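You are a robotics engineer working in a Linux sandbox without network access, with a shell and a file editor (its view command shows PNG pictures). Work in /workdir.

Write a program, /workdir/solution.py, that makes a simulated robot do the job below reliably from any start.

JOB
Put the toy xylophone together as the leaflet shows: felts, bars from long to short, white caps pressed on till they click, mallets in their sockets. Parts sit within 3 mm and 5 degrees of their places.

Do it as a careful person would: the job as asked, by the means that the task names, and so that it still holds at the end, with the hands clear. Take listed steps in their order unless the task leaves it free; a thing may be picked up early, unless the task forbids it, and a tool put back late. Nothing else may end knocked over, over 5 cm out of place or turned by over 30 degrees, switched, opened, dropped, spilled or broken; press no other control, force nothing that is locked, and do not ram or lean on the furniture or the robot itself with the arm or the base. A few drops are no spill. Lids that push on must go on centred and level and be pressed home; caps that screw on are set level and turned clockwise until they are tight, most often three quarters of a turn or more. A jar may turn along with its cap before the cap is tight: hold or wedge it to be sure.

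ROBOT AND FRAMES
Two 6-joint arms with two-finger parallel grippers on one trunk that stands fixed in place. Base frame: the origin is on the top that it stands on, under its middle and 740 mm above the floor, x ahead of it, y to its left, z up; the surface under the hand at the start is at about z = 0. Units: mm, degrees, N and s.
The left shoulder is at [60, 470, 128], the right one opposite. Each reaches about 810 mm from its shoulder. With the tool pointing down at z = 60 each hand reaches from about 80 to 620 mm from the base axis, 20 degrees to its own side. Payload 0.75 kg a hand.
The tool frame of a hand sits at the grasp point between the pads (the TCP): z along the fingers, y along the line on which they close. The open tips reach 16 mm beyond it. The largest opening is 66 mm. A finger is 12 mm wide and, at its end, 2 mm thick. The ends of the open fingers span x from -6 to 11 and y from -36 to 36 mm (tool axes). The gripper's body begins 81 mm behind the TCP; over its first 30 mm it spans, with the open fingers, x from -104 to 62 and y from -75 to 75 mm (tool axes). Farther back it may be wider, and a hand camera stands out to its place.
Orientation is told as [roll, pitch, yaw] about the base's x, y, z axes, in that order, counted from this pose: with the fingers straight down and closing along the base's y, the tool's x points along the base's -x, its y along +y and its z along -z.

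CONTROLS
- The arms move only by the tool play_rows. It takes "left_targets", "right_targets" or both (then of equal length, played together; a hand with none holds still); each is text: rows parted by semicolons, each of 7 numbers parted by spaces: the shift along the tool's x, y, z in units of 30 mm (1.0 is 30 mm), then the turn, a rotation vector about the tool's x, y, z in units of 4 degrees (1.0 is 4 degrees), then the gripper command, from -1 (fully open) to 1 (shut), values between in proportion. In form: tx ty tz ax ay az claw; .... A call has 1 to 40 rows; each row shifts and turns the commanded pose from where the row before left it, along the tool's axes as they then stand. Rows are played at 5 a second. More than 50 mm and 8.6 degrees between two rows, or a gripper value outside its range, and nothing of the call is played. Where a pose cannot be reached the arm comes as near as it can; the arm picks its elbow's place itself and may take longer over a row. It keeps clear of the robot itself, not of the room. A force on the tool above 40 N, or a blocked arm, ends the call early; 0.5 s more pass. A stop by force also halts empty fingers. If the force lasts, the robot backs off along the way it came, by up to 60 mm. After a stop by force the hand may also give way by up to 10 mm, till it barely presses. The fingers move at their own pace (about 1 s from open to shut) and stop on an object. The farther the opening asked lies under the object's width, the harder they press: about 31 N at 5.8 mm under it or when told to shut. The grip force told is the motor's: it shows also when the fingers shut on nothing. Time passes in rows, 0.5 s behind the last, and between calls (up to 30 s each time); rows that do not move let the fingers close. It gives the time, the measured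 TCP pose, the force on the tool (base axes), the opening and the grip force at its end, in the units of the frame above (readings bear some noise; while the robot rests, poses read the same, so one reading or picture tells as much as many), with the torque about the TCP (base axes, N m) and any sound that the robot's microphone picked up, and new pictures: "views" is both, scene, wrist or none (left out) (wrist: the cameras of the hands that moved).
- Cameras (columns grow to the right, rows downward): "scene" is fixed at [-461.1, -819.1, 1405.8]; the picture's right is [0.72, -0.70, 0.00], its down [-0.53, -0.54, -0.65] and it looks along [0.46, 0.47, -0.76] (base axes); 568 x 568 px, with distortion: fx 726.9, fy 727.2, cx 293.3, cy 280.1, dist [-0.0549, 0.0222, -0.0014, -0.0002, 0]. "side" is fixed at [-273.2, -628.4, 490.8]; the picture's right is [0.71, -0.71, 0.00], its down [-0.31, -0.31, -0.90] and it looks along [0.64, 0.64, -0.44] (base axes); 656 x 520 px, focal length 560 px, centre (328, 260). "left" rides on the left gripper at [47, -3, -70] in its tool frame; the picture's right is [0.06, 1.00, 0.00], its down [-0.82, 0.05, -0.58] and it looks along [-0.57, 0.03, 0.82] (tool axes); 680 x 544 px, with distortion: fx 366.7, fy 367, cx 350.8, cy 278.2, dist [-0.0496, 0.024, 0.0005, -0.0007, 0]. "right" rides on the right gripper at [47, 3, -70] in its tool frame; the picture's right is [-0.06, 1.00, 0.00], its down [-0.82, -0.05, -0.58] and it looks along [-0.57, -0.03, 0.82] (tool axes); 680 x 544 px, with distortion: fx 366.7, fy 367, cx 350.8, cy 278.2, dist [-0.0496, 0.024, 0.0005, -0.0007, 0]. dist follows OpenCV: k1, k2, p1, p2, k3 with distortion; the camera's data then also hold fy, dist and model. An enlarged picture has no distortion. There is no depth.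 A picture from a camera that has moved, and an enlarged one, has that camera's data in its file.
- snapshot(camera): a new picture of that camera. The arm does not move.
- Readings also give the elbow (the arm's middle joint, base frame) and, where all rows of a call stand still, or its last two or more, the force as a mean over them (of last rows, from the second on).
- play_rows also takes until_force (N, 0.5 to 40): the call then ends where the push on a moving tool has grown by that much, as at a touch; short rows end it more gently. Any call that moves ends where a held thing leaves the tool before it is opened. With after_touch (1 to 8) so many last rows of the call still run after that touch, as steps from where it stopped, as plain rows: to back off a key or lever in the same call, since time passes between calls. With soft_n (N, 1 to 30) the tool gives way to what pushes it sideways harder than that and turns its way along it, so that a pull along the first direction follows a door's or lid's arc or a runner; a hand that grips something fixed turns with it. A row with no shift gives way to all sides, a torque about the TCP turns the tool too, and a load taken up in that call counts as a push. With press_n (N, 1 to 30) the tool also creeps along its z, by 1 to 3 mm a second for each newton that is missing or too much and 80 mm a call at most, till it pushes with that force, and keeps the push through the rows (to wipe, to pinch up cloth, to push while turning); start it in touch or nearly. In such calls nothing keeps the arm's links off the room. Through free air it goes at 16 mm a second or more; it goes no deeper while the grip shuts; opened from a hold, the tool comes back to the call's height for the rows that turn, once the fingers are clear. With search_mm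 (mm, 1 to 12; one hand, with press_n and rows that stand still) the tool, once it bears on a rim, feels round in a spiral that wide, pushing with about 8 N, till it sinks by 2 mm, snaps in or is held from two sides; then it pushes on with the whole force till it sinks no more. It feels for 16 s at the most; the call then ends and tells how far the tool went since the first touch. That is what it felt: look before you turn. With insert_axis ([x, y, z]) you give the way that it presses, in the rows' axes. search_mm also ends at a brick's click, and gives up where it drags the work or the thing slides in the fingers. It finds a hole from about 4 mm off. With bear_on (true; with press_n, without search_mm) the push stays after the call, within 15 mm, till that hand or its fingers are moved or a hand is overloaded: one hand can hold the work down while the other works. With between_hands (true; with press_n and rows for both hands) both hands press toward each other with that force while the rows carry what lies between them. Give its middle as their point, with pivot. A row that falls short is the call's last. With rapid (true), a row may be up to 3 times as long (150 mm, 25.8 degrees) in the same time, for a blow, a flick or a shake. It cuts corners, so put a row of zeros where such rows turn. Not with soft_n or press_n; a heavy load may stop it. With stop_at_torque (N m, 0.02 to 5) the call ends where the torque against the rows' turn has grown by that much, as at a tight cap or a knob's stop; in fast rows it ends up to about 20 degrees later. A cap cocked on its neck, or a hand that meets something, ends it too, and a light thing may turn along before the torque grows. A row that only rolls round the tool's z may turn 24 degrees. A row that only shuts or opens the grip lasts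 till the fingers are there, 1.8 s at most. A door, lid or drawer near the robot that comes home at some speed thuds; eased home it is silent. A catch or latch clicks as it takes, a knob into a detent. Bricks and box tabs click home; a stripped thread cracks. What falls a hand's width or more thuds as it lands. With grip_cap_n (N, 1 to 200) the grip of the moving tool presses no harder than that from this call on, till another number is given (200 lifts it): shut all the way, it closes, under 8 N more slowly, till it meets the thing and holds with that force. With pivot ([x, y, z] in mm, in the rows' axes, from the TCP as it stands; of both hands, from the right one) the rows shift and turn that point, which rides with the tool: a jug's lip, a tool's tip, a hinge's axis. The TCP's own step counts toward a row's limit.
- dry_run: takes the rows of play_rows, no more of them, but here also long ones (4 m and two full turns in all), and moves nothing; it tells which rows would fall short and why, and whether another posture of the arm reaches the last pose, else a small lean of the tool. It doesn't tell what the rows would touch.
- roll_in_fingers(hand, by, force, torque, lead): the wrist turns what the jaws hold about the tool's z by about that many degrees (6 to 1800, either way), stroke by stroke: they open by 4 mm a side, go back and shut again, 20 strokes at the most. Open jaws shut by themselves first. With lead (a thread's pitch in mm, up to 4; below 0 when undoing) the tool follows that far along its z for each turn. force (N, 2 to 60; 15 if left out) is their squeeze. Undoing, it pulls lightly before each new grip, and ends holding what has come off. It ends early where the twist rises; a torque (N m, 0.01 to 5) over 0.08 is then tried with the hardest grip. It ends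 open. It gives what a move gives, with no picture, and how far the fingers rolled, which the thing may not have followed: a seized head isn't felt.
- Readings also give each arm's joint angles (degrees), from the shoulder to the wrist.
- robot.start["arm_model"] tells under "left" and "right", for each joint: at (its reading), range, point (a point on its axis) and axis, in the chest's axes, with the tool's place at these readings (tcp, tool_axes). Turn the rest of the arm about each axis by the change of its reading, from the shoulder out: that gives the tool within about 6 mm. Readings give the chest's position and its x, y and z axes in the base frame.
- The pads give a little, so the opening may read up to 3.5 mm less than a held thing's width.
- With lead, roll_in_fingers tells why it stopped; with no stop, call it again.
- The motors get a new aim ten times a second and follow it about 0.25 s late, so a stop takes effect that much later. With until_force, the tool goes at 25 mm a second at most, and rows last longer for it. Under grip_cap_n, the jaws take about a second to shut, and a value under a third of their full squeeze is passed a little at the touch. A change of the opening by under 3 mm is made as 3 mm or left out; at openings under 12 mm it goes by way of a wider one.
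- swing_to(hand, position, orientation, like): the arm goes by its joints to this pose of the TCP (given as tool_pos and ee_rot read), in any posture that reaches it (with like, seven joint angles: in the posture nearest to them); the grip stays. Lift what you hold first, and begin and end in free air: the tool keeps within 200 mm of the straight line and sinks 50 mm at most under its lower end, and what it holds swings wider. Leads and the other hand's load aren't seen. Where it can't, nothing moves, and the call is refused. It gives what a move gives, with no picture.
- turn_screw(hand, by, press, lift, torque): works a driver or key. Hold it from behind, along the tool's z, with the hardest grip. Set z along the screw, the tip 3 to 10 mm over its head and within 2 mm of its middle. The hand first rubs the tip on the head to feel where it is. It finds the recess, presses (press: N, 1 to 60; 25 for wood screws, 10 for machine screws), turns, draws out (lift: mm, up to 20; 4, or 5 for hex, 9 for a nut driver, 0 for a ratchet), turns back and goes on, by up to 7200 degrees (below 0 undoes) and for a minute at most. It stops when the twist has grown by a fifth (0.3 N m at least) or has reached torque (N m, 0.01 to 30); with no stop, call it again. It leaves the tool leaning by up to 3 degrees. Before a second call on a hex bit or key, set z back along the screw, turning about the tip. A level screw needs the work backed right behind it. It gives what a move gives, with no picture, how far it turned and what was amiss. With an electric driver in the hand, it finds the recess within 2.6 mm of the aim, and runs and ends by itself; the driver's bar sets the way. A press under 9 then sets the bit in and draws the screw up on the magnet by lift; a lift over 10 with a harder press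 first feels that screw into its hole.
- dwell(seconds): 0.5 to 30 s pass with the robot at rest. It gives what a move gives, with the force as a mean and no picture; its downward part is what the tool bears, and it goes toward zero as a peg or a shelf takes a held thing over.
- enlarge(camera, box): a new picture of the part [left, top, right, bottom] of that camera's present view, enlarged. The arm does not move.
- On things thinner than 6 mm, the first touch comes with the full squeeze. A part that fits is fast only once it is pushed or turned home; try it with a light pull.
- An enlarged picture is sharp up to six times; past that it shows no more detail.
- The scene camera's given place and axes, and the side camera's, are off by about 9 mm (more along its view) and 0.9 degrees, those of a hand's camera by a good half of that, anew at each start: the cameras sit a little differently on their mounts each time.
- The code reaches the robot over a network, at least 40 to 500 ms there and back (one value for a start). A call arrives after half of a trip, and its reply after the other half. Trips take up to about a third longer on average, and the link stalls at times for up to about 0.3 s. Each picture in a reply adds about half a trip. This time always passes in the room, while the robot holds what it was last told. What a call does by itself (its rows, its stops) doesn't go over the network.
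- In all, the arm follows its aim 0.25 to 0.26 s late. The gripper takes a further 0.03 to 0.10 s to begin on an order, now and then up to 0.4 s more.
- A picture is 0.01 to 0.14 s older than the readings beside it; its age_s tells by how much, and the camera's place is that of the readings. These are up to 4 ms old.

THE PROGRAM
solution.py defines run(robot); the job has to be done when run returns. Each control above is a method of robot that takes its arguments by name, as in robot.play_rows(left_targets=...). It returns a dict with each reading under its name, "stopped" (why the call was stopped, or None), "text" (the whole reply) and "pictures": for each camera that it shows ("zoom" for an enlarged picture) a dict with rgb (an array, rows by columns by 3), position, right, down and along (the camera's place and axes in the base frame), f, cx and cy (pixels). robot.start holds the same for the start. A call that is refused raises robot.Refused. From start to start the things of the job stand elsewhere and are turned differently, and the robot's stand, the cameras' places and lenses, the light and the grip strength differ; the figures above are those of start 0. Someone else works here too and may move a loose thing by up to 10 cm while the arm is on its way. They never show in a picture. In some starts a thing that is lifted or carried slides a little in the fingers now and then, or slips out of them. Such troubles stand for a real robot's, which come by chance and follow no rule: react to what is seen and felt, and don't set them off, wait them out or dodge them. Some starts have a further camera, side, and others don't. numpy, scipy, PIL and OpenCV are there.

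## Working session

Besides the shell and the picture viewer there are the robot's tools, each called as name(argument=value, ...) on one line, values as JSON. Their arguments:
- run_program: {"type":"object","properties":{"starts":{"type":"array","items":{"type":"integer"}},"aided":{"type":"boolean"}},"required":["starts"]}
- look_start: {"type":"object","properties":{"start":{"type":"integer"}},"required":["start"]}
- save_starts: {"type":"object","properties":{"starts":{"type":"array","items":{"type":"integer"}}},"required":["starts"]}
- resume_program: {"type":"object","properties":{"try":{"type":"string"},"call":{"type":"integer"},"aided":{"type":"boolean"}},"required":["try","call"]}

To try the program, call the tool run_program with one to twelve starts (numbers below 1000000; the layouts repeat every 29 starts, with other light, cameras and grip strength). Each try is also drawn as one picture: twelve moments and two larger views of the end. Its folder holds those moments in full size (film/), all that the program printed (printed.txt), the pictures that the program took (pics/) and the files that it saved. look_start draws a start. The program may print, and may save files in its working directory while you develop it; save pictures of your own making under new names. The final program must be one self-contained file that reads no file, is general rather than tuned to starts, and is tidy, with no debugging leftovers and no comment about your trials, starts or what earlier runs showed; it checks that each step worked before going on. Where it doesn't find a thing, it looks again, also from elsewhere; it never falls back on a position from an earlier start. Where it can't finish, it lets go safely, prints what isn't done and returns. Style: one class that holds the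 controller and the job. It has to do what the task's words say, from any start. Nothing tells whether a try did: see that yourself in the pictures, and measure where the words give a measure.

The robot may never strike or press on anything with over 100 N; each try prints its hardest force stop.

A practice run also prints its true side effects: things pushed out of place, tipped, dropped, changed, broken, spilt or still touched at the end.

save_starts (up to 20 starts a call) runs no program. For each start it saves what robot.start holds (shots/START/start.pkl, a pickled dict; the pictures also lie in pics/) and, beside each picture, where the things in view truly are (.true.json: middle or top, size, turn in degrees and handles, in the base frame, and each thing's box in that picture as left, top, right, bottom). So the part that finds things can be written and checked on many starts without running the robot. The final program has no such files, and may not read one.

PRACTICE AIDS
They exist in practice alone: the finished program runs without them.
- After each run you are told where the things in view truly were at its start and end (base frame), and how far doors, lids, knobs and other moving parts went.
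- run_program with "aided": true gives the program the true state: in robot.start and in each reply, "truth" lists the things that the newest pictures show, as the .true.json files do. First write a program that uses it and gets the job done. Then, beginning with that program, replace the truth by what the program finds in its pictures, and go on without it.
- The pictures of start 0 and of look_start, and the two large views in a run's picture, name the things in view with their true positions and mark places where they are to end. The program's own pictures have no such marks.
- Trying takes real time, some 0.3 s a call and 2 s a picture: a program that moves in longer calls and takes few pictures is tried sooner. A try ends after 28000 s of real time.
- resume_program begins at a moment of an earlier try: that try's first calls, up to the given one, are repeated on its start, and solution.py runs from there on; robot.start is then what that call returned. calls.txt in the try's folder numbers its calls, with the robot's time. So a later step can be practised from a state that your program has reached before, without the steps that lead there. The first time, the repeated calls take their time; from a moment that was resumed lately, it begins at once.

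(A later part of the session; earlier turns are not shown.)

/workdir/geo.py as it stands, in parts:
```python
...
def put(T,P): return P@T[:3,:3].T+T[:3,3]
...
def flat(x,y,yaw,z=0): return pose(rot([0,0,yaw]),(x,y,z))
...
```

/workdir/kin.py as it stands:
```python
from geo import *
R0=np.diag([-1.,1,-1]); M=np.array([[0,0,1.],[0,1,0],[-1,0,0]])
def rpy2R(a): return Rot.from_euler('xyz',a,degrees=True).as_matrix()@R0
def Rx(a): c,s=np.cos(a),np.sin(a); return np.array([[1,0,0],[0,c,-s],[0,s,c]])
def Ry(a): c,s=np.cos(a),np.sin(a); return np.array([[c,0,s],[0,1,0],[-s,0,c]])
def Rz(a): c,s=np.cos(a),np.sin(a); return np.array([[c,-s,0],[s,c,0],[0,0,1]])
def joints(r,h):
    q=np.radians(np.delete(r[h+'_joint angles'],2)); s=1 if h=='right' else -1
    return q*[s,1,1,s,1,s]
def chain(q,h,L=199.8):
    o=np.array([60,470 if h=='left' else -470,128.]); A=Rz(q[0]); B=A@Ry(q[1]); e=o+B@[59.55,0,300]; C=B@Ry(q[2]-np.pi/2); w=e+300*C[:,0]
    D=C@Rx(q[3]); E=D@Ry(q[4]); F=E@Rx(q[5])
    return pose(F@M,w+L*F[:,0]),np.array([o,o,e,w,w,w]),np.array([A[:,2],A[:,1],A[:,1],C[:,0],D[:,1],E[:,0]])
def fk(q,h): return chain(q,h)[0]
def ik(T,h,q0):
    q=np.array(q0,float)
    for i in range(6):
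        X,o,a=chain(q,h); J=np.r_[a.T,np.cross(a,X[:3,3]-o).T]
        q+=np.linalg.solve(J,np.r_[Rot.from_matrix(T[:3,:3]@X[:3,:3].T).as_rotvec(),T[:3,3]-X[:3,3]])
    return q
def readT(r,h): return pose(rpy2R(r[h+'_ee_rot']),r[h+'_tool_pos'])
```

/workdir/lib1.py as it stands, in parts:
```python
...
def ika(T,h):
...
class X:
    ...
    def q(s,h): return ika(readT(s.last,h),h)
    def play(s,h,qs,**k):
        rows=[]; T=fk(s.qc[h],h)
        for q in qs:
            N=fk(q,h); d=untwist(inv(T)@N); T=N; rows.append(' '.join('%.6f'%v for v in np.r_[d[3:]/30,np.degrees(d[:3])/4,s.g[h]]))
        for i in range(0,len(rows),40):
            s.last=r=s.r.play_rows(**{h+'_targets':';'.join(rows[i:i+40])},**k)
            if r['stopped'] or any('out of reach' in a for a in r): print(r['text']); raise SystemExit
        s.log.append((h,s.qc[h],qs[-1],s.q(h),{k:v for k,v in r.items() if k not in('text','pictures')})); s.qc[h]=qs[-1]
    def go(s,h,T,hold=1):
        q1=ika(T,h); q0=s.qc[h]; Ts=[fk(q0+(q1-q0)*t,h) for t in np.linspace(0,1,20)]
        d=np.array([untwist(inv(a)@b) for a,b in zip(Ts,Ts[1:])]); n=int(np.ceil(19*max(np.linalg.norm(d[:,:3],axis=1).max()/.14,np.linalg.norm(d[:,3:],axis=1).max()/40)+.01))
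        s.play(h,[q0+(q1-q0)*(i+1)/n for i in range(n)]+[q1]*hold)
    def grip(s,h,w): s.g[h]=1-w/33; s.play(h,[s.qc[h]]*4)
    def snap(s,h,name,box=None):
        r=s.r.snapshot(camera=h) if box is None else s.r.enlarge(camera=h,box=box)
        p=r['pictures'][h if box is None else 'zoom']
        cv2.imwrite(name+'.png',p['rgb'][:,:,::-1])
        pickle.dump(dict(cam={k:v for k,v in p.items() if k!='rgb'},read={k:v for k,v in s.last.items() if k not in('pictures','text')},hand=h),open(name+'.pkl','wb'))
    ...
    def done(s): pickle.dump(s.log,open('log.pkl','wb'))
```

run_program(starts=[1])

```text
start 1: the program ran to its end; ended at 209 s after 253 calls; force stops 0; side effects: none; picture: runs/009_start1/film.png
truly, at the start (base frame, mm): xylophone frame middle [343.0, 26.0, 28.0], turned -94.0 degrees; felt strip middle [459.0, 27.0, 13.0], turned -89.0 degrees; felt strip middle [507.0, 27.0, 13.0], turned -89.0 degrees; red xylophone bar middle [631.0, -299.0, 5.0], turned -47.0 degrees; orange xylophone bar middle [589.0, 480.0, 5.0], turned -117.0 degrees; yellow xylophone bar middle [159.0, -27.0, 5.0], turned -98.0 degrees; green xylophone bar middle [224.0, 313.0, 5.0], turned 160.0 degrees; teal xylophone bar middle [314.0, 483.0, 5.0], turned -39.0 degrees; blue xylophone bar middle [106.0, -258.0, 5.0], turned -119.0 degrees; purple xylophone bar middle [165.0, 112.0, 5.0], turned -172.0 degrees; pink xylophone bar middle [300.0, -326.0, 5.0], turned 86.0 degrees; wooden mallet middle [468.0, -241.0, 15.0], turned 180.0 degrees; wooden mallet middle [512.0, -241.0, 15.0], turned 0.0 degrees; pin cap middle [400.0, 480.0, 7.0], turned -128.0 degrees; pin cap middle [446.0, 202.0, 7.0], turned 172.0 degrees; pin cap middle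 [223.0, 187.0, 7.0], turned -65.0 degrees
truly, at the end (base frame, mm): xylophone frame middle [343.0, 26.0, 28.0], turned -94.0 degrees; felt strip middle [459.0, 27.0, 13.0], turned -89.0 degrees; felt strip middle [507.0, 27.0, 13.0], turned -89.0 degrees; red xylophone bar middle [631.0, -299.0, 5.0], turned -47.0 degrees; orange xylophone bar middle [589.0, 480.0, 5.0], turned -117.0 degrees; yellow xylophone bar middle [159.0, -27.0, 5.0], turned -98.0 degrees; green xylophone bar middle [224.0, 313.0, 5.0], turned 160.0 degrees; teal xylophone bar middle [314.0, 483.0, 5.0], turned -39.0 degrees; blue xylophone bar middle [106.0, -258.0, 5.0], turned -119.0 degrees; purple xylophone bar middle [165.0, 112.0, 5.0], turned -172.0 degrees; pink xylophone bar middle [300.0, -326.0, 5.0], turned 86.0 degrees; wooden mallet middle [468.0, -241.0, 15.0], turned 180.0 degrees; wooden mallet middle [512.0, -241.0, 15.0], turned 0.0 degrees; pin cap middle [400.0, 480.0, 7.0], turned -128.0 degrees; pin cap middle [446.0, 202.0, 7.0], turned 172.0 degrees; pin cap middle [223.0, 187.0, 7.0], turned -65.0 degrees
```

```bash
cd /workdir && cat > plot.py <<'E'
import numpy as np, cv2
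def plot(series,path,cols=3,W=520,H=330):
    ims=[]
    for name,curves in series:
        im=np.full((H,W,3),255,np.uint8); A=np.concatenate([np.c_[c[0],c[1]] for c in curves]); lo=A.min(0); hi=A.max(0)+1e-9
        for c,col in zip(curves,[(200,0,0),(0,0,220),(0,150,0),(0,0,0),(200,0,200),(0,160,200)]):
            P=(np.c_[c[0],c[1]]-lo)/(hi-lo)*[W-60,-(H-50)]+[45,H-25]
            if len(c)<3: cv2.polylines(im,[P.astype(np.int32)],False,col,1,cv2.LINE_AA)
            for p in P: cv2.circle(im,tuple(p.astype(int)),2,col,-1)
        for t,o in((name,(60,14)),('%.2f'%hi[1],(0,28)),('%.2f'%lo[1],(0,H-25)),('%.2f'%lo[0],(40,H-6)),('%.2f'%hi[0],(W-50,H-6))): cv2.putText(im,t,o,0,.42,(0,0,0),1,cv2.LINE_AA)
        ims.append(im)
    while len(ims)%cols: ims.append(np.full((H,W,3),255,np.uint8))
    cv2.imwrite(path,np.vstack([np.hstack(ims[i:i+cols]) for i in range(0,len(ims),cols)]))
E
cat > t2.py <<'E'
from plot import *
import re
rows=[(l.split()[0],np.array([float(x) for x in re.findall(r'-?\d+\.?\d*',l[l.index('['):])])) for l in open('runs/009_start1/out.txt')]
S=[]
for j in(5,0,4,2,1):
    A=np.array([r for n,r in rows if n=='j%d'%j]); i=np.arange(len(A))
    S.append(('j%d cmd/read'%j,[(i,A[:,j]),(i,A[:,6+j])]))
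    S.append(('all reads',[(i,A[:,6+k]-A[0,6+k]) for k in range(6)]))
    S.append(('F',[(i,A[:,12+k]) for k in range(3)]))
plot(S,'v/p.png',H=260)
E
python t2.py; grep -E 'start|tiny|rep' runs/009_start1/out.txt
```

```text
start [ 0.00  0.00  0.00  0.00  0.00  0.00] [ 0.09  1.01  0.76  0.15  0.59  0.13] [7.3, 11.5, 0.2] [-0.22, 0.21, -0.04] [-4.10 -4.10 -11.50]
tiny [ 0.00  0.00  0.00  0.00  0.00  0.00] [ 0.09  1.01  0.76  0.15  0.59  0.13] [8.1, 11.1, 0.4] [-0.19, 0.23, -0.06] [-4.10 -4.10 -11.50]
tiny [ 0.00  0.00  0.00  0.00  0.00  0.00] [ 0.09  1.01  0.76  0.15  0.59  0.13] [7.1, 11.9, 0.8] [-0.23, 0.21, -0.03] [-4.10 -4.10 -11.50]
tiny [ 0.00  0.00  0.00  0.00  0.00  0.00] [ 0.09  1.01  0.76  0.15  0.59  0.13] [7.9, 11.8, 0.3] [-0.21, 0.2, -0.02] [-4.10 -4.10 -11.50]
tiny [ 0.00  0.00  0.00  0.00  0.00  0.00] [ 0.09  1.01  0.76  0.15  0.59  0.13] [7.5, 11.9, 0.5] [-0.16, 0.21, -0.07] [-4.10 -4.10 -11.50]
tiny [ 0.00  0.00  0.00  0.00  0.00  0.00] [ 0.09  1.01  0.76  0.15  0.59  0.13] [8.0, 12.4, 1.0] [-0.21, 0.19, -0.04] [-4.10 -4.10 -11.50]
tiny [ 0.00  0.00  0.00  0.00  0.00  0.00] [ 0.09  1.01  0.76  0.15  0.59  0.13] [8.1, 12.4, 0.6] [-0.18, 0.21, -0.03] [-4.10 -4.10 -11.50]
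tiny [ 0.00  0.00  0.00  0.00  0.00  0.00] [ 0.09  1.01  0.76  0.15  0.59  0.13] [7.7, 11.8, 1.1] [-0.16, 0.17, -0.01] [-4.10 -4.10 -11.50]
tiny [ 0.00  0.00  0.00  0.00  0.00  0.00] [ 0.09  1.01  0.76  0.15  0.59  0.13] [7.8, 11.6, -0.7] [-0.19, 0.22, -0.04] [-4.10 -4.10 -11.50]
rep [ 0.00  0.00  0.00  0.00  0.00  0.00] [-0.19  1.74 -0.24  0.06  0.80 -0.03] [7.8, 11.7, 0.3] [-0.3, 0.06, 0.08] [ 0.10 -2.20 -12.10]
rep [ 0.00  0.00  0.00  0.00  0.00  0.00] [-0.07  1.13  0.69  0.09  0.26  0.09] [8.3, 11.4, -0.7] [-0.2, 0.21, 0.05] [-2.10 -3.70 -12.10]
rep [ 0.00  0.00  0.00  0.00  0.00  0.00] [ 0.01  1.53  0.28  0.09  0.27  0.17] [8.4, 11.6, 0.0] [-0.18, 0.2, 0.03] [-1.60 -1.80 -13.10]
rep [ 0.00  0.00  0.00  0.00  0.00  0.00] [ 0.14  1.46  0.26  0.10  0.36  0.40] [8.6, 12.0, 0.8] [-0.21, 0.19, 0.02] [-2.60 -1.40 -12.50]
rep [ 0.00  0.00  0.00  0.00  0.00  0.00] [-0.05  1.90  0.07  0.09  0.10  0.11] [8.5, 11.9, -0.1] [-0.18, 0.19, -0.01] [-0.40 -0.80 -15.00]
rep [ 0.00  0.00  0.00  0.00  0.00  0.00] [-0.21  1.98 -0.43  0.08  0.54 -0.04] [7.6, 12.4, 0.6] [-0.2, 0.2, 0.0] [ 1.10 -0.70 -13.00]
```

View /workdir/v/p.png

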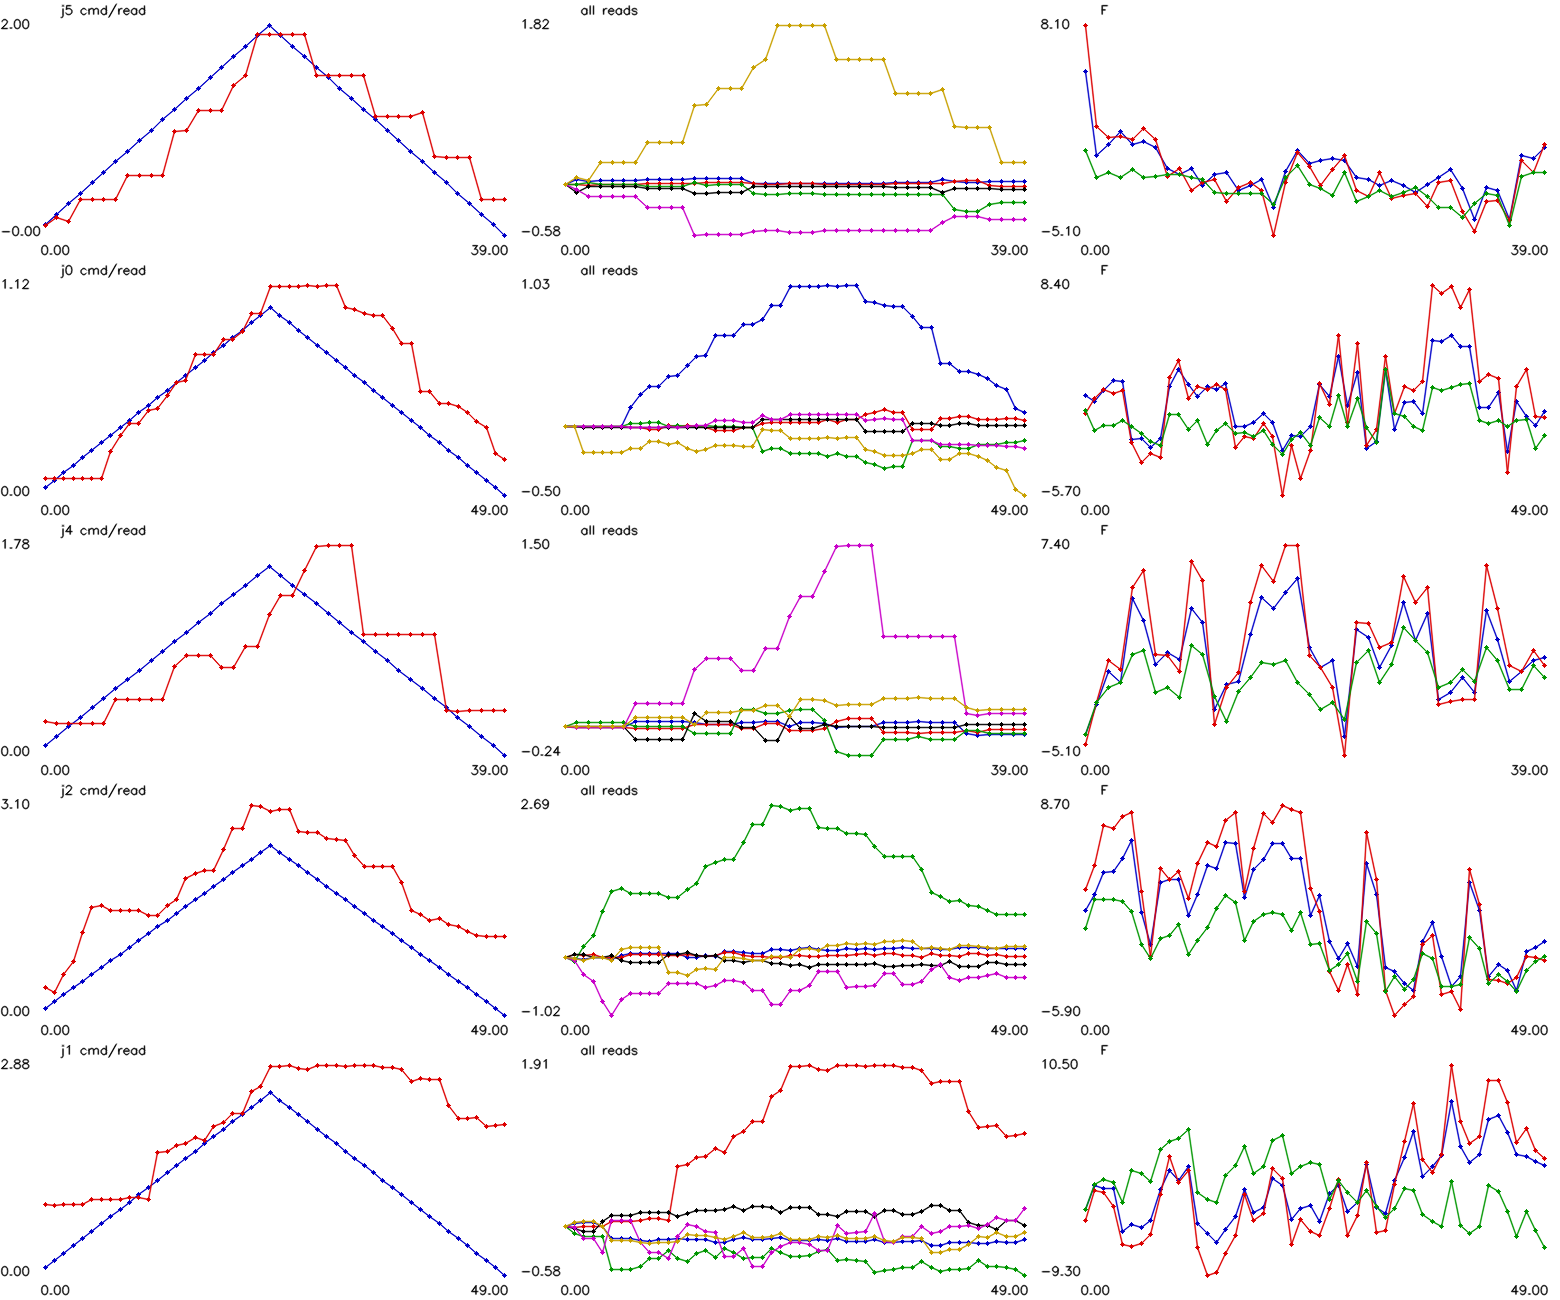

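```bash
cd /workdir && cat > e7.py <<'E'
def run(robot):
    np.set_printoptions(suppress=True,linewidth=200,formatter={'float':lambda x:'%5.2f'%x})
    x=X(robot); h='right'
    f=open('out.txt','w')
    p=np.array([300,-100,130.]); rpy=[0,0,0]
    x.go(h,P(p,rpy)); q0=x.qc[h]
    def sh(t): print(t,np.degrees(x.qc[h]-q0),np.degrees(x.q(h)-q0),x.last[h+'_force'],x.last[h+'_wrist_torque'],np.array(x.last[h+'_tool_pos'])-p,[x.last['t']],file=f)
    sh('start')
    e=np.eye(6)[0]/441
    for s,n in((.02,25),(.05,10),(.1,5),(.2,3),(.5,1),(2,1),(8,1)):
        for i in range(14): x.play(h,[x.qc[h]+e*s*(k+1) for k in range(n)]); sh('s%g'%s)
        x.go(h,P(p,rpy))
    def sw(pp):
        T=P(pp,rpy); x.last=robot.swing_to(hand=h,position=list(pp),orientation=rpy,like=list(x.last[h+'_joint angles'])); x.qc[h]=ika(T,h)
    for i in range(6): sw(p+[20,20,30]); sw(p); sh('swing')
    print(x.last['text'])
    for i in range(14): sw(p+np.array([-.84,.54,0])*.5*(i+1)); sh('sw.5')
    for i in range(14): sw(p+np.array([-.84,.54,0])*7+[0,0,-2*i]); sh('swz')
    x.go(h,P(p,rpy))
    for i in range(8):
        x.go(h,P(p+[20,20,30],rpy)); x.play(h,[ika(P(p+np.array([20,20,30])*t,rpy),h) for t in(.5,0,0)],until_force=39); sh('uf')
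    for i in range(8):
        x.go(h,P(p+[20,20,30],rpy)); x.play(h,[ika(P(p+np.array([20,20,30])*t,rpy),h) for t in(.5,.25,.12,.06,.03,.015,.007,.003,0)]); sh('ease')
    f.close(); x.done()
E
(cat geo.py; grep -v '^from geo' kin.py; cat lib1.py e7.py) > solution.py
```

```text
(no output)
```

run_program(starts=[1])

```text
start 1: the program ran to its end; ended at 292 s after 181 calls; force stops 0; side effects: none; picture: runs/010_start1/film.png
truly, at the start (base frame, mm): xylophone frame middle [343.0, 26.0, 28.0], turned -94.0 degrees; felt strip middle [459.0, 27.0, 13.0], turned -89.0 degrees; felt strip middle [507.0, 27.0, 13.0], turned -89.0 degrees; red xylophone bar middle [631.0, -299.0, 5.0], turned -47.0 degrees; orange xylophone bar middle [589.0, 480.0, 5.0], turned -117.0 degrees; yellow xylophone bar middle [159.0, -27.0, 5.0], turned -98.0 degrees; green xylophone bar middle [224.0, 313.0, 5.0], turned 160.0 degrees; teal xylophone bar middle [314.0, 483.0, 5.0], turned -39.0 degrees; blue xylophone bar middle [106.0, -258.0, 5.0], turned -119.0 degrees; purple xylophone bar middle [165.0, 112.0, 5.0], turned -172.0 degrees; pink xylophone bar middle [300.0, -326.0, 5.0], turned 86.0 degrees; wooden mallet middle [468.0, -241.0, 15.0], turned 180.0 degrees; wooden mallet middle [512.0, -241.0, 15.0], turned 0.0 degrees; pin cap middle [400.0, 480.0, 7.0], turned -128.0 degrees; pin cap middle [446.0, 202.0, 7.0], turned 172.0 degrees; pin cap middle [223.0, 187.0, 7.0], turned -65.0 degrees
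truly, at the end (base frame, mm): xylophone frame middle [343.0, 26.0, 28.0], turned -94.0 degrees; felt strip middle [459.0, 27.0, 13.0], turned -89.0 degrees; felt strip middle [507.0, 27.0, 13.0], turned -89.0 degrees; red xylophone bar middle [631.0, -299.0, 5.0], turned -47.0 degrees; orange xylophone bar middle [589.0, 480.0, 5.0], turned -117.0 degrees; yellow xylophone bar middle [159.0, -27.0, 5.0], turned -98.0 degrees; green xylophone bar middle [224.0, 313.0, 5.0], turned 160.0 degrees; teal xylophone bar middle [314.0, 483.0, 5.0], turned -39.0 degrees; blue xylophone bar middle [106.0, -258.0, 5.0], turned -119.0 degrees; purple xylophone bar middle [165.0, 112.0, 5.0], turned -172.0 degrees; pink xylophone bar middle [300.0, -326.0, 5.0], turned 86.0 degrees; wooden mallet middle [468.0, -241.0, 15.0], turned 180.0 degrees; wooden mallet middle [512.0, -241.0, 15.0], turned 0.0 degrees; pin cap middle [400.0, 480.0, 7.0], turned -128.0 degrees; pin cap middle [446.0, 202.0, 7.0], turned 172.0 degrees; pin cap middle [223.0, 187.0, 7.0], turned -65.0 degrees
t: 210.9
left_tool_pos: [287.5, 205.7, 284.8]
left_ee_rot: [0.9, 0.7, -0.2]
left_force: [-0.2, 0.3, 3.2]
left_wrist_torque: [0.02, -0.03, 0.02]
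left_grip_width: 65.9
left_gripper_force: 0.0
left_joint angles: [49.3, -0.3, 0.0, 79.5, 0.0, 101.9, 49.0]
left_elbow: [97.8, 426.0, 427.9]
right_tool_pos: [300.4, -101.2, 115.9]
right_ee_rot: [-1.8, 1.2, -0.1]
right_force: [8.9, 11.5, -0.1]
right_wrist_torque: [-0.2, 0.22, 0.03]
right_grip_width: 65.9
right_gripper_force: 0.2
right_joint angles: [56.8, 19.7, 0.0, 84.7, 0.1, 77.7, 56.9]
right_elbow: [145.8, -337.8, 390.1]
chest position: [-0.0, -0.2, 128.1]
chest axes: [[1.0, 0.0, 0.0], [0.0, 1.0, 0.0], [0.0, 0.0, 1.0]]
```

```bash
cd /workdir && cat > t2.py <<'E'
from plot import *
import re
rows=[(l.split()[0],np.array([float(x) for x in re.findall(r'-?\d+\.?\d*',l[l.index('['):])])) for l in open('runs/010_start1/out.txt')]
S=[]
for nm in('s0.02','s0.05','s0.1','s0.2','s0.5','s2','s8'):
    A=np.array([r for n,r in rows if n==nm]); i=np.arange(len(A))
    S.append((nm+' lags',[(i,A[:,6+k]-A[:,k]) for k in range(6)]))
    S.append(('F',[(i,A[:,12+k]) for k in range(3)]))
plot(S,'v/p.png',H=260,cols=4,W=400)
E
python t2.py; grep -E 'start|sw|uf|ease' runs/010_start1/out.txt | cut -d']' -f2-
```

```text
 [ 0.05  0.93  0.80  0.20  0.54 -0.02] [7.1, 11.1, 0.3] [-0.22, 0.21, -0.04] [-4.00 -4.20 -11.10] [3.2]
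 [-0.09  1.96 -0.25  0.03  0.45  0.08] [8.6, 11.4, 0.2] [-0.14, 0.16, -0.01] [ 0.20 -0.80 -13.80] [200.4]
 [-0.08  1.92 -0.32  0.03  0.57 -0.01] [8.0, 11.4, 0.2] [-0.16, 0.23, 0.0] [ 0.10 -0.80 -13.10] [202.5]
 [-0.08  1.98 -0.32  0.03  0.50 -0.00] [8.3, 11.7, 0.6] [-0.14, 0.19, -0.01] [ 0.20 -0.60 -13.60] [204.6]
 [-0.18  2.06 -0.35  0.11  0.50 -0.03] [8.2, 11.4, 0.0] [-0.17, 0.18, 0.03] [ 0.70 -0.80 -14.10] [206.7]
 [-0.12  1.93 -0.18  0.03  0.42  0.05] [7.9, 11.3, 0.4] [-0.11, 0.2, -0.04] [ 0.30 -1.10 -13.90] [208.8]
 [-0.14  1.93 -0.15  0.03  0.38 -0.06] [8.9, 11.5, -0.1] [-0.2, 0.22, 0.03] [ 0.40 -1.20 -14.10] [210.9]
 [-0.18  1.94 -0.11  0.11  0.39 -0.03] [7.7, 12.7, 0.0] [-0.17, 0.2, 0.0] [ 0.30 -1.40 -14.30] [211.7]
 [-0.14  1.90 -0.05  0.12  0.37  0.01] [7.8, 11.8, 0.0] [-0.22, 0.23, -0.01] [-0.10 -1.40 -14.30] [212.5]
 [-0.05  1.81  0.08  0.12  0.33  0.10] [8.5, 12.7, 0.6] [-0.21, 0.21, 0.0] [-0.90 -1.40 -14.30] [213.3]
 [ 0.06  1.77  0.14  0.04  0.25  0.23] [5.4, 7.5, -1.2] [-0.06, 0.13, -0.01] [-1.40 -1.10 -14.30] [214.1]
 [ 0.11  1.82  0.01  0.04  0.34  0.29] [5.0, 6.6, -1.7] [-0.11, 0.19, 0.0] [-1.60 -0.60 -14.00] [214.9]
 [ 0.19  1.81  0.02  0.04  0.33  0.36] [5.7, 7.3, -2.2] [-0.11, 0.14, 0.02] [-2.10 -0.30 -14.00] [215.7]
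 [ 0.24  1.79  0.05  0.04  0.32  0.41] [5.5, 7.3, -2.0] [-0.07, 0.15, 0.02] [-2.50 -0.20 -14.00] [216.5]
 [ 0.31  1.77  0.08  0.05  0.31  0.48] [5.5, 7.2, -0.6] [-0.09, 0.13, 0.01] [-3.00  0.00 -14.00] [217.3]
 [ 0.35  1.78  0.11  0.05  0.28  0.52] [5.4, 8.2, -1.2] [-0.06, 0.16, -0.01] [-3.30  0.20 -14.20] [218.1]
 [ 0.43  1.78  0.11  0.05  0.27  0.60] [5.6, 7.7, -0.6] [-0.08, 0.14, -0.03] [-3.80  0.50 -14.20] [218.9]
 [ 0.52  1.78  0.09  0.06  0.29  0.69] [5.2, 7.3, -1.3] [-0.07, 0.15, -0.01] [-4.40  0.90 -14.10] [219.7]
 [ 0.61  1.78  0.09  0.06  0.29  0.78] [4.9, 7.0, -1.2] [-0.09, 0.14, 0.02] [-5.00  1.30 -14.10] [220.5]
 [ 0.69  1.78  0.09  0.06  0.29  0.85] [4.7, 7.9, -0.4] [-0.08, 0.14, 0.0] [-5.50  1.60 -14.10] [221.3]
 [ 0.70  1.77  0.12  0.06  0.27  0.87] [4.5, 7.6, -0.7] [-0.12, 0.16, -0.02] [-5.60  1.60 -14.20] [222.1]
 [ 0.70  1.77  0.12  0.06  0.27  0.87] [4.6, 7.3, -1.4] [-0.1, 0.16, 0.01] [-5.60  1.60 -14.20] [222.9]
 [ 0.78  1.81  0.06  0.09  0.07  0.95] [6.5, 10.5, 1.4] [-0.17, 0.22, 0.03] [-5.70  2.80 -14.20] [223.7]
 [ 0.79  1.77  0.31  0.05 -0.28  0.96] [6.4, 9.1, 1.4] [-0.21, 0.19, 0.01] [-5.60  2.80 -15.20] [224.5]
 [ 0.82  1.75  0.81  0.06 -0.76  0.99] [7.1, 9.6, 1.7] [-0.19, 0.21, 0.0] [-6.20  2.30 -17.60] [225.3]
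 [ 0.84  1.76  0.86  0.02 -0.95  1.02] [5.5, 9.3, 0.8] [-0.2, 0.25, -0.01] [-6.00  2.70 -17.90] [226.1]
 [ 0.78  1.70  1.34  0.08 -1.46  0.95] [4.7, 6.8, 1.0] [-0.25, 0.17, -0.03] [-6.10  2.10 -19.90] [226.9]
 [ 0.75  1.71  1.45  0.13 -1.66  0.91] [5.1, 7.2, 1.9] [-0.13, 0.23, -0.05] [-6.00  2.20 -20.50] [227.7]
 [ 0.77  1.74  1.55  0.10 -1.94  0.94] [4.1, 5.6, 2.2] [-0.21, 0.24, -0.02] [-5.80  2.60 -21.30] [228.5]
 [ 0.79  1.78  1.87  0.10 -2.30  0.96] [3.5, 5.8, 2.3] [-0.24, 0.23, 0.0] [-6.10  2.40 -23.20] [229.3]
 [ 0.78  1.70  2.12  0.12 -2.68  0.84] [2.7, 4.9, 2.8] [-0.18, 0.24, -0.01] [-6.00  2.50 -23.80] [230.2]
 [ 0.77  1.73  2.36  0.09 -3.09  0.84] [2.7, 3.7, 3.6] [-0.21, 0.19, 0.01] [-5.70  2.60 -25.30] [231.0]
 [ 0.77  1.77  2.58  0.09 -3.35  0.84] [2.3, 2.5, 3.5] [-0.2, 0.18, -0.02] [-5.80  2.40 -26.70] [231.8]
 [ 0.76  1.75  2.67  0.11 -3.64  0.82] [1.2, 1.1, 4.5] [-0.18, 0.23, 0.0] [-5.50  2.90 -27.00] [232.6]
 [ 0.79  1.70  3.13  0.11 -4.05  0.86] [1.6, 0.5, 3.7] [-0.22, 0.19, -0.01] [-6.20  2.30 -28.90] [233.4]
 [-0.13  1.84  0.41  0.12 -0.03  0.02] [8.2, 11.8, 0.4] [-0.18, 0.23, 0.02] [-0.60 -2.00 -16.20] [238.0]
 [-0.35  2.13 -0.30  0.11  0.38 -0.20] [7.2, 11.8, 0.5] [-0.19, 0.22, -0.01] [ 1.90 -1.40 -14.90] [241.7]
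 [-0.33  1.65 -0.03  0.02  0.54 -0.15] [8.6, 11.4, 0.5] [-0.18, 0.21, -0.01] [ 1.00 -2.90 -12.50] [245.3]
 [-0.53  1.49  0.07  0.07  0.53 -0.37] [9.0, 11.7, 0.7] [-0.17, 0.23, -0.01] [ 2.00 -4.00 -11.70] [249.0]
 [-0.29  1.79 -0.10  0.02  0.48 -0.12] [8.4, 11.1, -0.4] [-0.19, 0.22, -0.03] [ 1.10 -2.30 -13.20] [252.6]
 [-0.11  1.96 -0.56  0.09  0.68  0.06] [9.1, 12.1, -0.2] [-0.21, 0.2, 0.01] [ 0.50 -0.20 -12.20] [256.2]
 [-0.35  1.75 -0.06  0.11  0.53 -0.19] [8.0, 11.3, 0.3] [-0.17, 0.21, 0.01] [ 1.00 -2.70 -13.10] [259.9]
 [-0.20  1.68  0.36  0.11  0.18 -0.05] [8.5, 12.1, 0.9] [-0.18, 0.22, 0.01] [-0.40 -2.70 -14.70] [263.5]
 [ 0.00  1.90 -0.14  0.04  0.40  0.17] [6.4, 9.9, -0.9] [-0.16, 0.18, -0.01] [-0.60 -0.70 -13.90] [267.1]
 [-0.20  1.74  0.01  0.08  0.33 -0.03] [7.5, 11.5, 0.6] [-0.17, 0.21, -0.01] [ 0.30 -1.80 -13.40] [270.7]
 [-0.08  1.77  0.13  0.03  0.27  0.09] [8.0, 11.9, 0.6] [-0.18, 0.18, -0.01] [-0.50 -1.70 -14.20] [274.3]
 [-0.16  1.81 -0.17  0.03  0.53  0.02] [7.9, 11.7, 1.4] [-0.18, 0.2, 0.02] [ 0.30 -1.60 -13.00] [277.9]
 [ 0.02  1.63  0.10  0.04  0.43  0.20] [6.5, 9.7, -1.1] [-0.1, 0.14, 0.0] [-1.40 -1.60 -13.00] [281.6]
 [-0.06  1.52  0.35  0.09  0.21  0.10] [7.3, 11.4, 0.6] [-0.2, 0.23, -0.02] [-1.20 -2.20 -13.40] [285.2]
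 [-0.10  1.57  0.29  0.03  0.30  0.07] [4.6, 7.0, -1.5] [-0.03, 0.15, 0.01] [-0.80 -2.50 -13.50] [288.8]
 [ 0.00  1.65  0.06  0.04  0.46  0.18] [7.4, 12.4, 0.7] [-0.21, 0.17, 0.03] [-1.20 -1.60 -12.90] [292.4]
```

View /workdir/v/p.png

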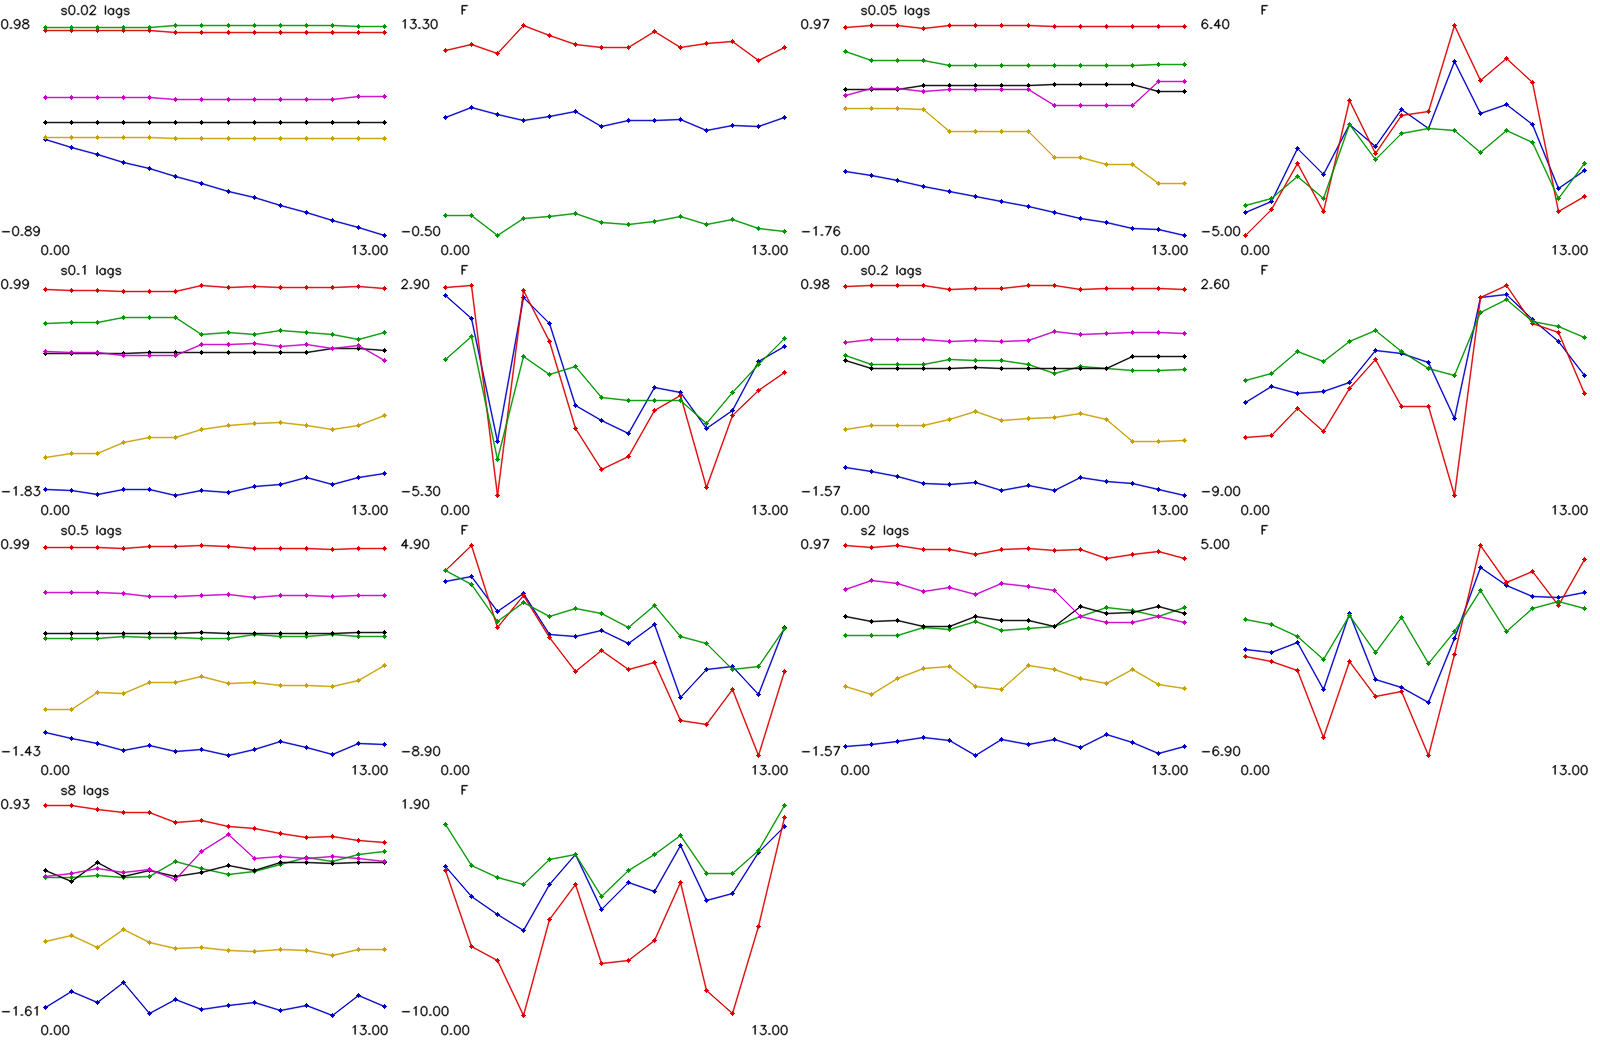

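```bash
cd /workdir
cat c3.py | head -60; cat shots/1/pics/*scene*.true.json | head -c 1800
```

```text
from kin import *
import pickle,sys
from scipy.optimize import least_squares
D=pickle.load(open('c2.pkl','rb'))
def grav(q,h):
    T,o,a=chain(q,h); e,w=o[2],o[3]; z=T[:3,2]; x=T[:3,0]
    ms=[(.8,(o[0]+e*2)/3,2),(.75,(e+w)/2+(w-e)*.1,3),(.12,w+z*35,5),(.7,w+z*90-x*10,6)]
    return np.array([sum(m*9.81*np.cross(c-o[j],[0,0,-1])@a[j] for m,c,k in ms if j<k)/1000 for j in range(6)])
for key,V in D.items():
    h=key[1]
    for v in V:
        v['R']=readT(v['read'],h); v['q']=ik(v['R'],h,joints(v['read'],h)); v['g']=grav(v['q'],h); v['M']=inv(v['R'])@v['C']
    Mn=V[0]['M']
    for v in V: v['q']=ik(v['C']@inv(Mn),h,v['q'])
    def model(x,v,mode):
        dq=x[:6].copy()
        if mode>=1: dq=dq+x[15:21]*v['g']
        if mode>=2: dq=dq+x[21:27]*np.tanh(v['g']/.03)
        return fk(v['q']+dq,h)@Mn@twist(x[6:12])
    def errs(x,mode):
        F=V[0]['F']@flat(x[12],x[13],x[14]); return np.array([untwist(inv(model(x,v,mode))@F@inv(v['T'])) for v in V])
    sg=np.r_[[.05]*6,[.01]*3,[4]*3,.3,.3,.005,[.02]*6,[.02]*6]
    for mode in(0,1,2):
        s=least_squares(lambda x:np.r_[(errs(x,mode)/([.004]*3+[1]*3)).ravel(),x/sg],np.zeros(27),loss='soft_l1',x_scale=sg)
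        e=errs(s.x,mode); x=s.x
        print(key,mode,'res',np.degrees(np.median(abs(e[:,:3]),0)*1.48).round(2),(np.median(abs(e[:,3:]),0)*1.48).round(2),'off',np.degrees(x[:6]).round(2),'cam',np.degrees(x[6:9]).round(2),x[9:12].round(1))
        if mode: print('      flex',np.degrees(x[15:21]).round(2),'lash',np.degrees(x[21:27]).round(2))
        if mode==0: x0=x
    # implied joint errors
    F=V[0]['F']@flat(*x[12:15])
    key_dq=np.array([ik(F@inv(v['T'])@inv(Mn@twist(x[6:12])),h,v['q'])-v['q'] for v in V])
    for v,d in zip(V,key_dq): v['dq']=d
pickle.dump(D,open('c3.pkl','wb'))
{"time_s": 0.0, "things": [{"name": "xylophone frame", "centre": [343.0, 26.0, 28.0], "size": [348.0, 131.0, 55.0], "yaw": -94.0, "tilt": 0, "foot_top_z": [0.0, 55.0], "box": [179, 231, 326, 302]}, {"name": "felt strip", "centre": [459.0, 27.0, 13.0], "size": [292.0, 16.0, 5.0], "yaw": -89.0, "tilt": 0, "foot_top_z": [10.0, 15.0], "box": [204, 287, 325, 331]}, {"name": "felt strip", "centre": [507.0, 27.0, 13.0], "size": [292.0, 16.0, 5.0], "yaw": -89.0, "tilt": 0, "foot_top_z": [10.0, 15.0], "box": [209, 304, 333, 349]}, {"name": "red xylophone bar", "centre": [631.0, -299.0, 5.0], "size": [170.0, 24.0, 10.0], "yaw": -47.0, "tilt": 0, "foot_top_z": [0.0, 10.0], "box": [107, 385, 169, 464]}, {"name": "orange xylophone bar", "centre": [589.0, 480.0, 5.0], "size": [160.0, 24.0, 10.0], "yaw": -117.0, "tilt": 0, "foot_top_z": [0.0, 10.0], "box": [430, 292, 498, 312]}, {"name": "yellow xylophone bar", "centre": [159.0, -27.0, 5.0], "size": [151.0, 24.0, 10.0], "yaw": -98.0, "tilt": 0, "foot_top_z": [0.0, 10.0], "box": [185, 212, 243, 231]}, {"name": "green xylophone bar", "centre": [224.0, 313.0, 5.0], "size": [147.0, 24.0, 10.0], "yaw": 160.0, "tilt": 0, "foot_top_z": [0.0, 10.0], "box": [337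, 186, 347, 230]}, {"name": "teal xylophone bar", "centre": [314.0, 483.0, 5.0], "size": [139.0, 24.0, 10.0], "yaw": -39.0, "tilt": 0, "foot_top_z": [0.0, 10.0], "box": [402, 196, 424, 238]}, {"name": "blue xylophone bar", "centre": [106.0, -258.0, 5.0], "size": [131.0, 24.0, 10.0], "yaw": -119.0, "tilt": 0, "foot_top_z": [0.0, 10.0], "box": [100, 221, 150, 238]}, {"name": "purple xylophone bar", "centre": [165.0, 112.0, 5.0], "size": [124.0, 24.0, 10.0], "yaw": -172.0, "tilt": 0, "foot_top_z": [0.0, 10.0], "box": [251, 192, 279, 229]}, {"name": "pink xylophone bar", "centre": [300.0, -
```

```bash
cd /workdir && cat > lib2.py <<'E'
def R2rpy(R): return Rot.from_matrix(R@R0).as_euler('xyz',degrees=True)
class Y(X):
    def __init__(s,robot,off):
        X.__init__(s,robot); s.off={h:np.radians(o) for h,o in off.items()}; s.f=open('out.txt','w')
        s.lag={h:np.radians([[-.2,-1.8,-.6,-.1,-.4,-.2],[.2,-.8,.1,.1,.1,.2]]) for h in s.g}
    def T(s,h): return fk(s.q(h)+s.off[h],h)
    def sw(s,h,q):
        T=fk(q,h); sg=1 if h=='right' else -1; like=np.insert(np.degrees(q)*[sg,1,1,sg,1,sg],2,0); t0=s.last['t']
        try: s.last=s.r.swing_to(hand=h,position=[float(v) for v in T[:3,3]],orientation=[float(v) for v in R2rpy(T[:3,:3])],like=[float(v) for v in like])
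        except s.r.Refused as e: print('REFUSED',e,file=s.f); return False
        if s.last['stopped']: print('STOPPED',s.last['text'],file=s.f)
        s.log.append((h,s.qc[h],q,s.q(h),{k:v for k,v in s.last.items() if k not in('text','pictures')})); s.qc[h]=q; s.dt=s.last['t']-t0
        return True
    def step(s,h,T,tag=''):
        q0=s.q(h); qt=ika(T,h)-s.off[h]; d=qt-q0; lag=s.lag[h]
        mv=abs(d)>np.radians([.03,.04,.06,.06,.06,.1])
        up=(d>0).astype(int); j=np.arange(6)
        qc=np.where(mv,qt+lag[up,j],s.qc[h])
        if not s.sw(h,qc): return False
        q1=s.q(h); seen=qc-q1; sg=2*up-1; moved=(q1-q0)*sg>np.radians(.07)
        new=np.where(moved,lag[up,j]+.8*(seen-lag[up,j]),seen+np.clip(d,-.003,.003))
        lag[up,j]=np.where(mv,new,lag[up,j])
        e=s.T(h)[:3,3]-T[:3,3]
        print(tag,T[:3,3],e,np.degrees(q1-qt),np.degrees(seen),up*mv+(mv*1-1)*-7,s.last[h+'_force'],'%.1f'%s.dt,file=s.f)
        return True
E
cat > e8.py <<'E'
def run(robot):
    np.set_printoptions(suppress=True,linewidth=250,formatter={'float':lambda x:'%5.2f'%x})
    x=Y(robot,dict(left=[-.04,.05,-.07,-.25,.11,-2.65],right=[1.46,-.06,.06,-1.04,-2.65,.06])); h='right'
    x.grip(h,45)
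    b=np.array([300,-326,0.]); yaw=-4
    for z in(150,60,30,30,30,20,12,10,8,6,4): x.step(h,P(b+[0,0,z+16],[0,0,86]),'down')
    x.snap(h,'g0')
    x.grip(h,0); print(x.last['text'],file=x.f); x.snap(h,'g1')
    for z in(8,14,30,120): x.step(h,P(b+[0,0,z+16],[0,0,86]),'up')
    F=flat(343,26,np.radians(-94)); p=put(F,np.array([119,0,0.]))
    for z in(120,80,66,66,66,66): x.step(h,P(p+[0,0,z+12],[0,0,-4]),'hov')
    x.snap(h,'h0')
    for z in(62,60,58,56,54,52,50,46,42,38,34): x.step(h,P(p+[0,0,z+12],[0,0,-4]),'ins')
    x.snap(h,'h1')
    x.grip(h,36)
    for z in(40,50,100): x.step(h,P(p+[0,0,z+12],[0,0,-4]),'out')
    x.snap(h,'h2')
    x.f.close(); x.done()
E
(cat geo.py; grep -v '^from geo' kin.py; cat lib1.py lib2.py e8.py) > solution.py
```

```text
(no output)
```

run_program(starts=[1])

```text
start 1: the program ran to its end; ended at 40 s after 45 calls; force stops 0; side effects: none; picture: runs/011_start1/film.png
truly, at the start (base frame, mm): xylophone frame middle [343.0, 26.0, 28.0], turned -94.0 degrees; felt strip middle [459.0, 27.0, 13.0], turned -89.0 degrees; felt strip middle [507.0, 27.0, 13.0], turned -89.0 degrees; red xylophone bar middle [631.0, -299.0, 5.0], turned -47.0 degrees; orange xylophone bar middle [589.0, 480.0, 5.0], turned -117.0 degrees; yellow xylophone bar middle [159.0, -27.0, 5.0], turned -98.0 degrees; green xylophone bar middle [224.0, 313.0, 5.0], turned 160.0 degrees; teal xylophone bar middle [314.0, 483.0, 5.0], turned -39.0 degrees; blue xylophone bar middle [106.0, -258.0, 5.0], turned -119.0 degrees; purple xylophone bar middle [165.0, 112.0, 5.0], turned -172.0 degrees; pink xylophone bar middle [300.0, -326.0, 5.0], turned 86.0 degrees; wooden mallet middle [468.0, -241.0, 15.0], turned 180.0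 degrees; wooden mallet middle [512.0, -241.0, 15.0], turned 0.0 degrees; pin cap middle [400.0, 480.0, 7.0], turned -128.0 degrees; pin cap middle [446.0, 202.0, 7.0], turned 172.0 degrees; pin cap middle [223.0, 187.0, 7.0], turned -65.0 degrees
truly, at the end (base frame, mm): xylophone frame middle [343.0, 22.0, 28.0], turned -94.0 degrees; felt strip middle [459.0, 27.0, 13.0], turned -89.0 degrees; felt strip middle [507.0, 27.0, 13.0], turned -89.0 degrees; red xylophone bar middle [631.0, -299.0, 5.0], turned -47.0 degrees; orange xylophone bar middle [589.0, 480.0, 5.0], turned -117.0 degrees; yellow xylophone bar middle [159.0, -27.0, 5.0], turned -98.0 degrees; green xylophone bar middle [224.0, 313.0, 5.0], turned 160.0 degrees; teal xylophone bar middle [314.0, 483.0, 5.0], turned -39.0 degrees; blue xylophone bar middle [106.0, -258.0, 5.0], turned -119.0 degrees; purple xylophone bar middle [165.0, 112.0, 5.0], turned -172.0 degrees; pink xylophone bar middle [336.0, -96.0, 35.0], turned -4.0 degrees; wooden mallet middle [468.0, -241.0, 15.0], turned 180.0 degrees; wooden mallet middle [512.0, -241.0, 15.0], turned 0.0 degrees; pin cap middle [400.0, 480.0, 7.0], turned -128.0 degrees; pin cap middle [446.0, 202.0, 7.0], turned 172.0 degrees; pin cap middle [223.0, 187.0, 7.0], turned -65.0 degrees
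```

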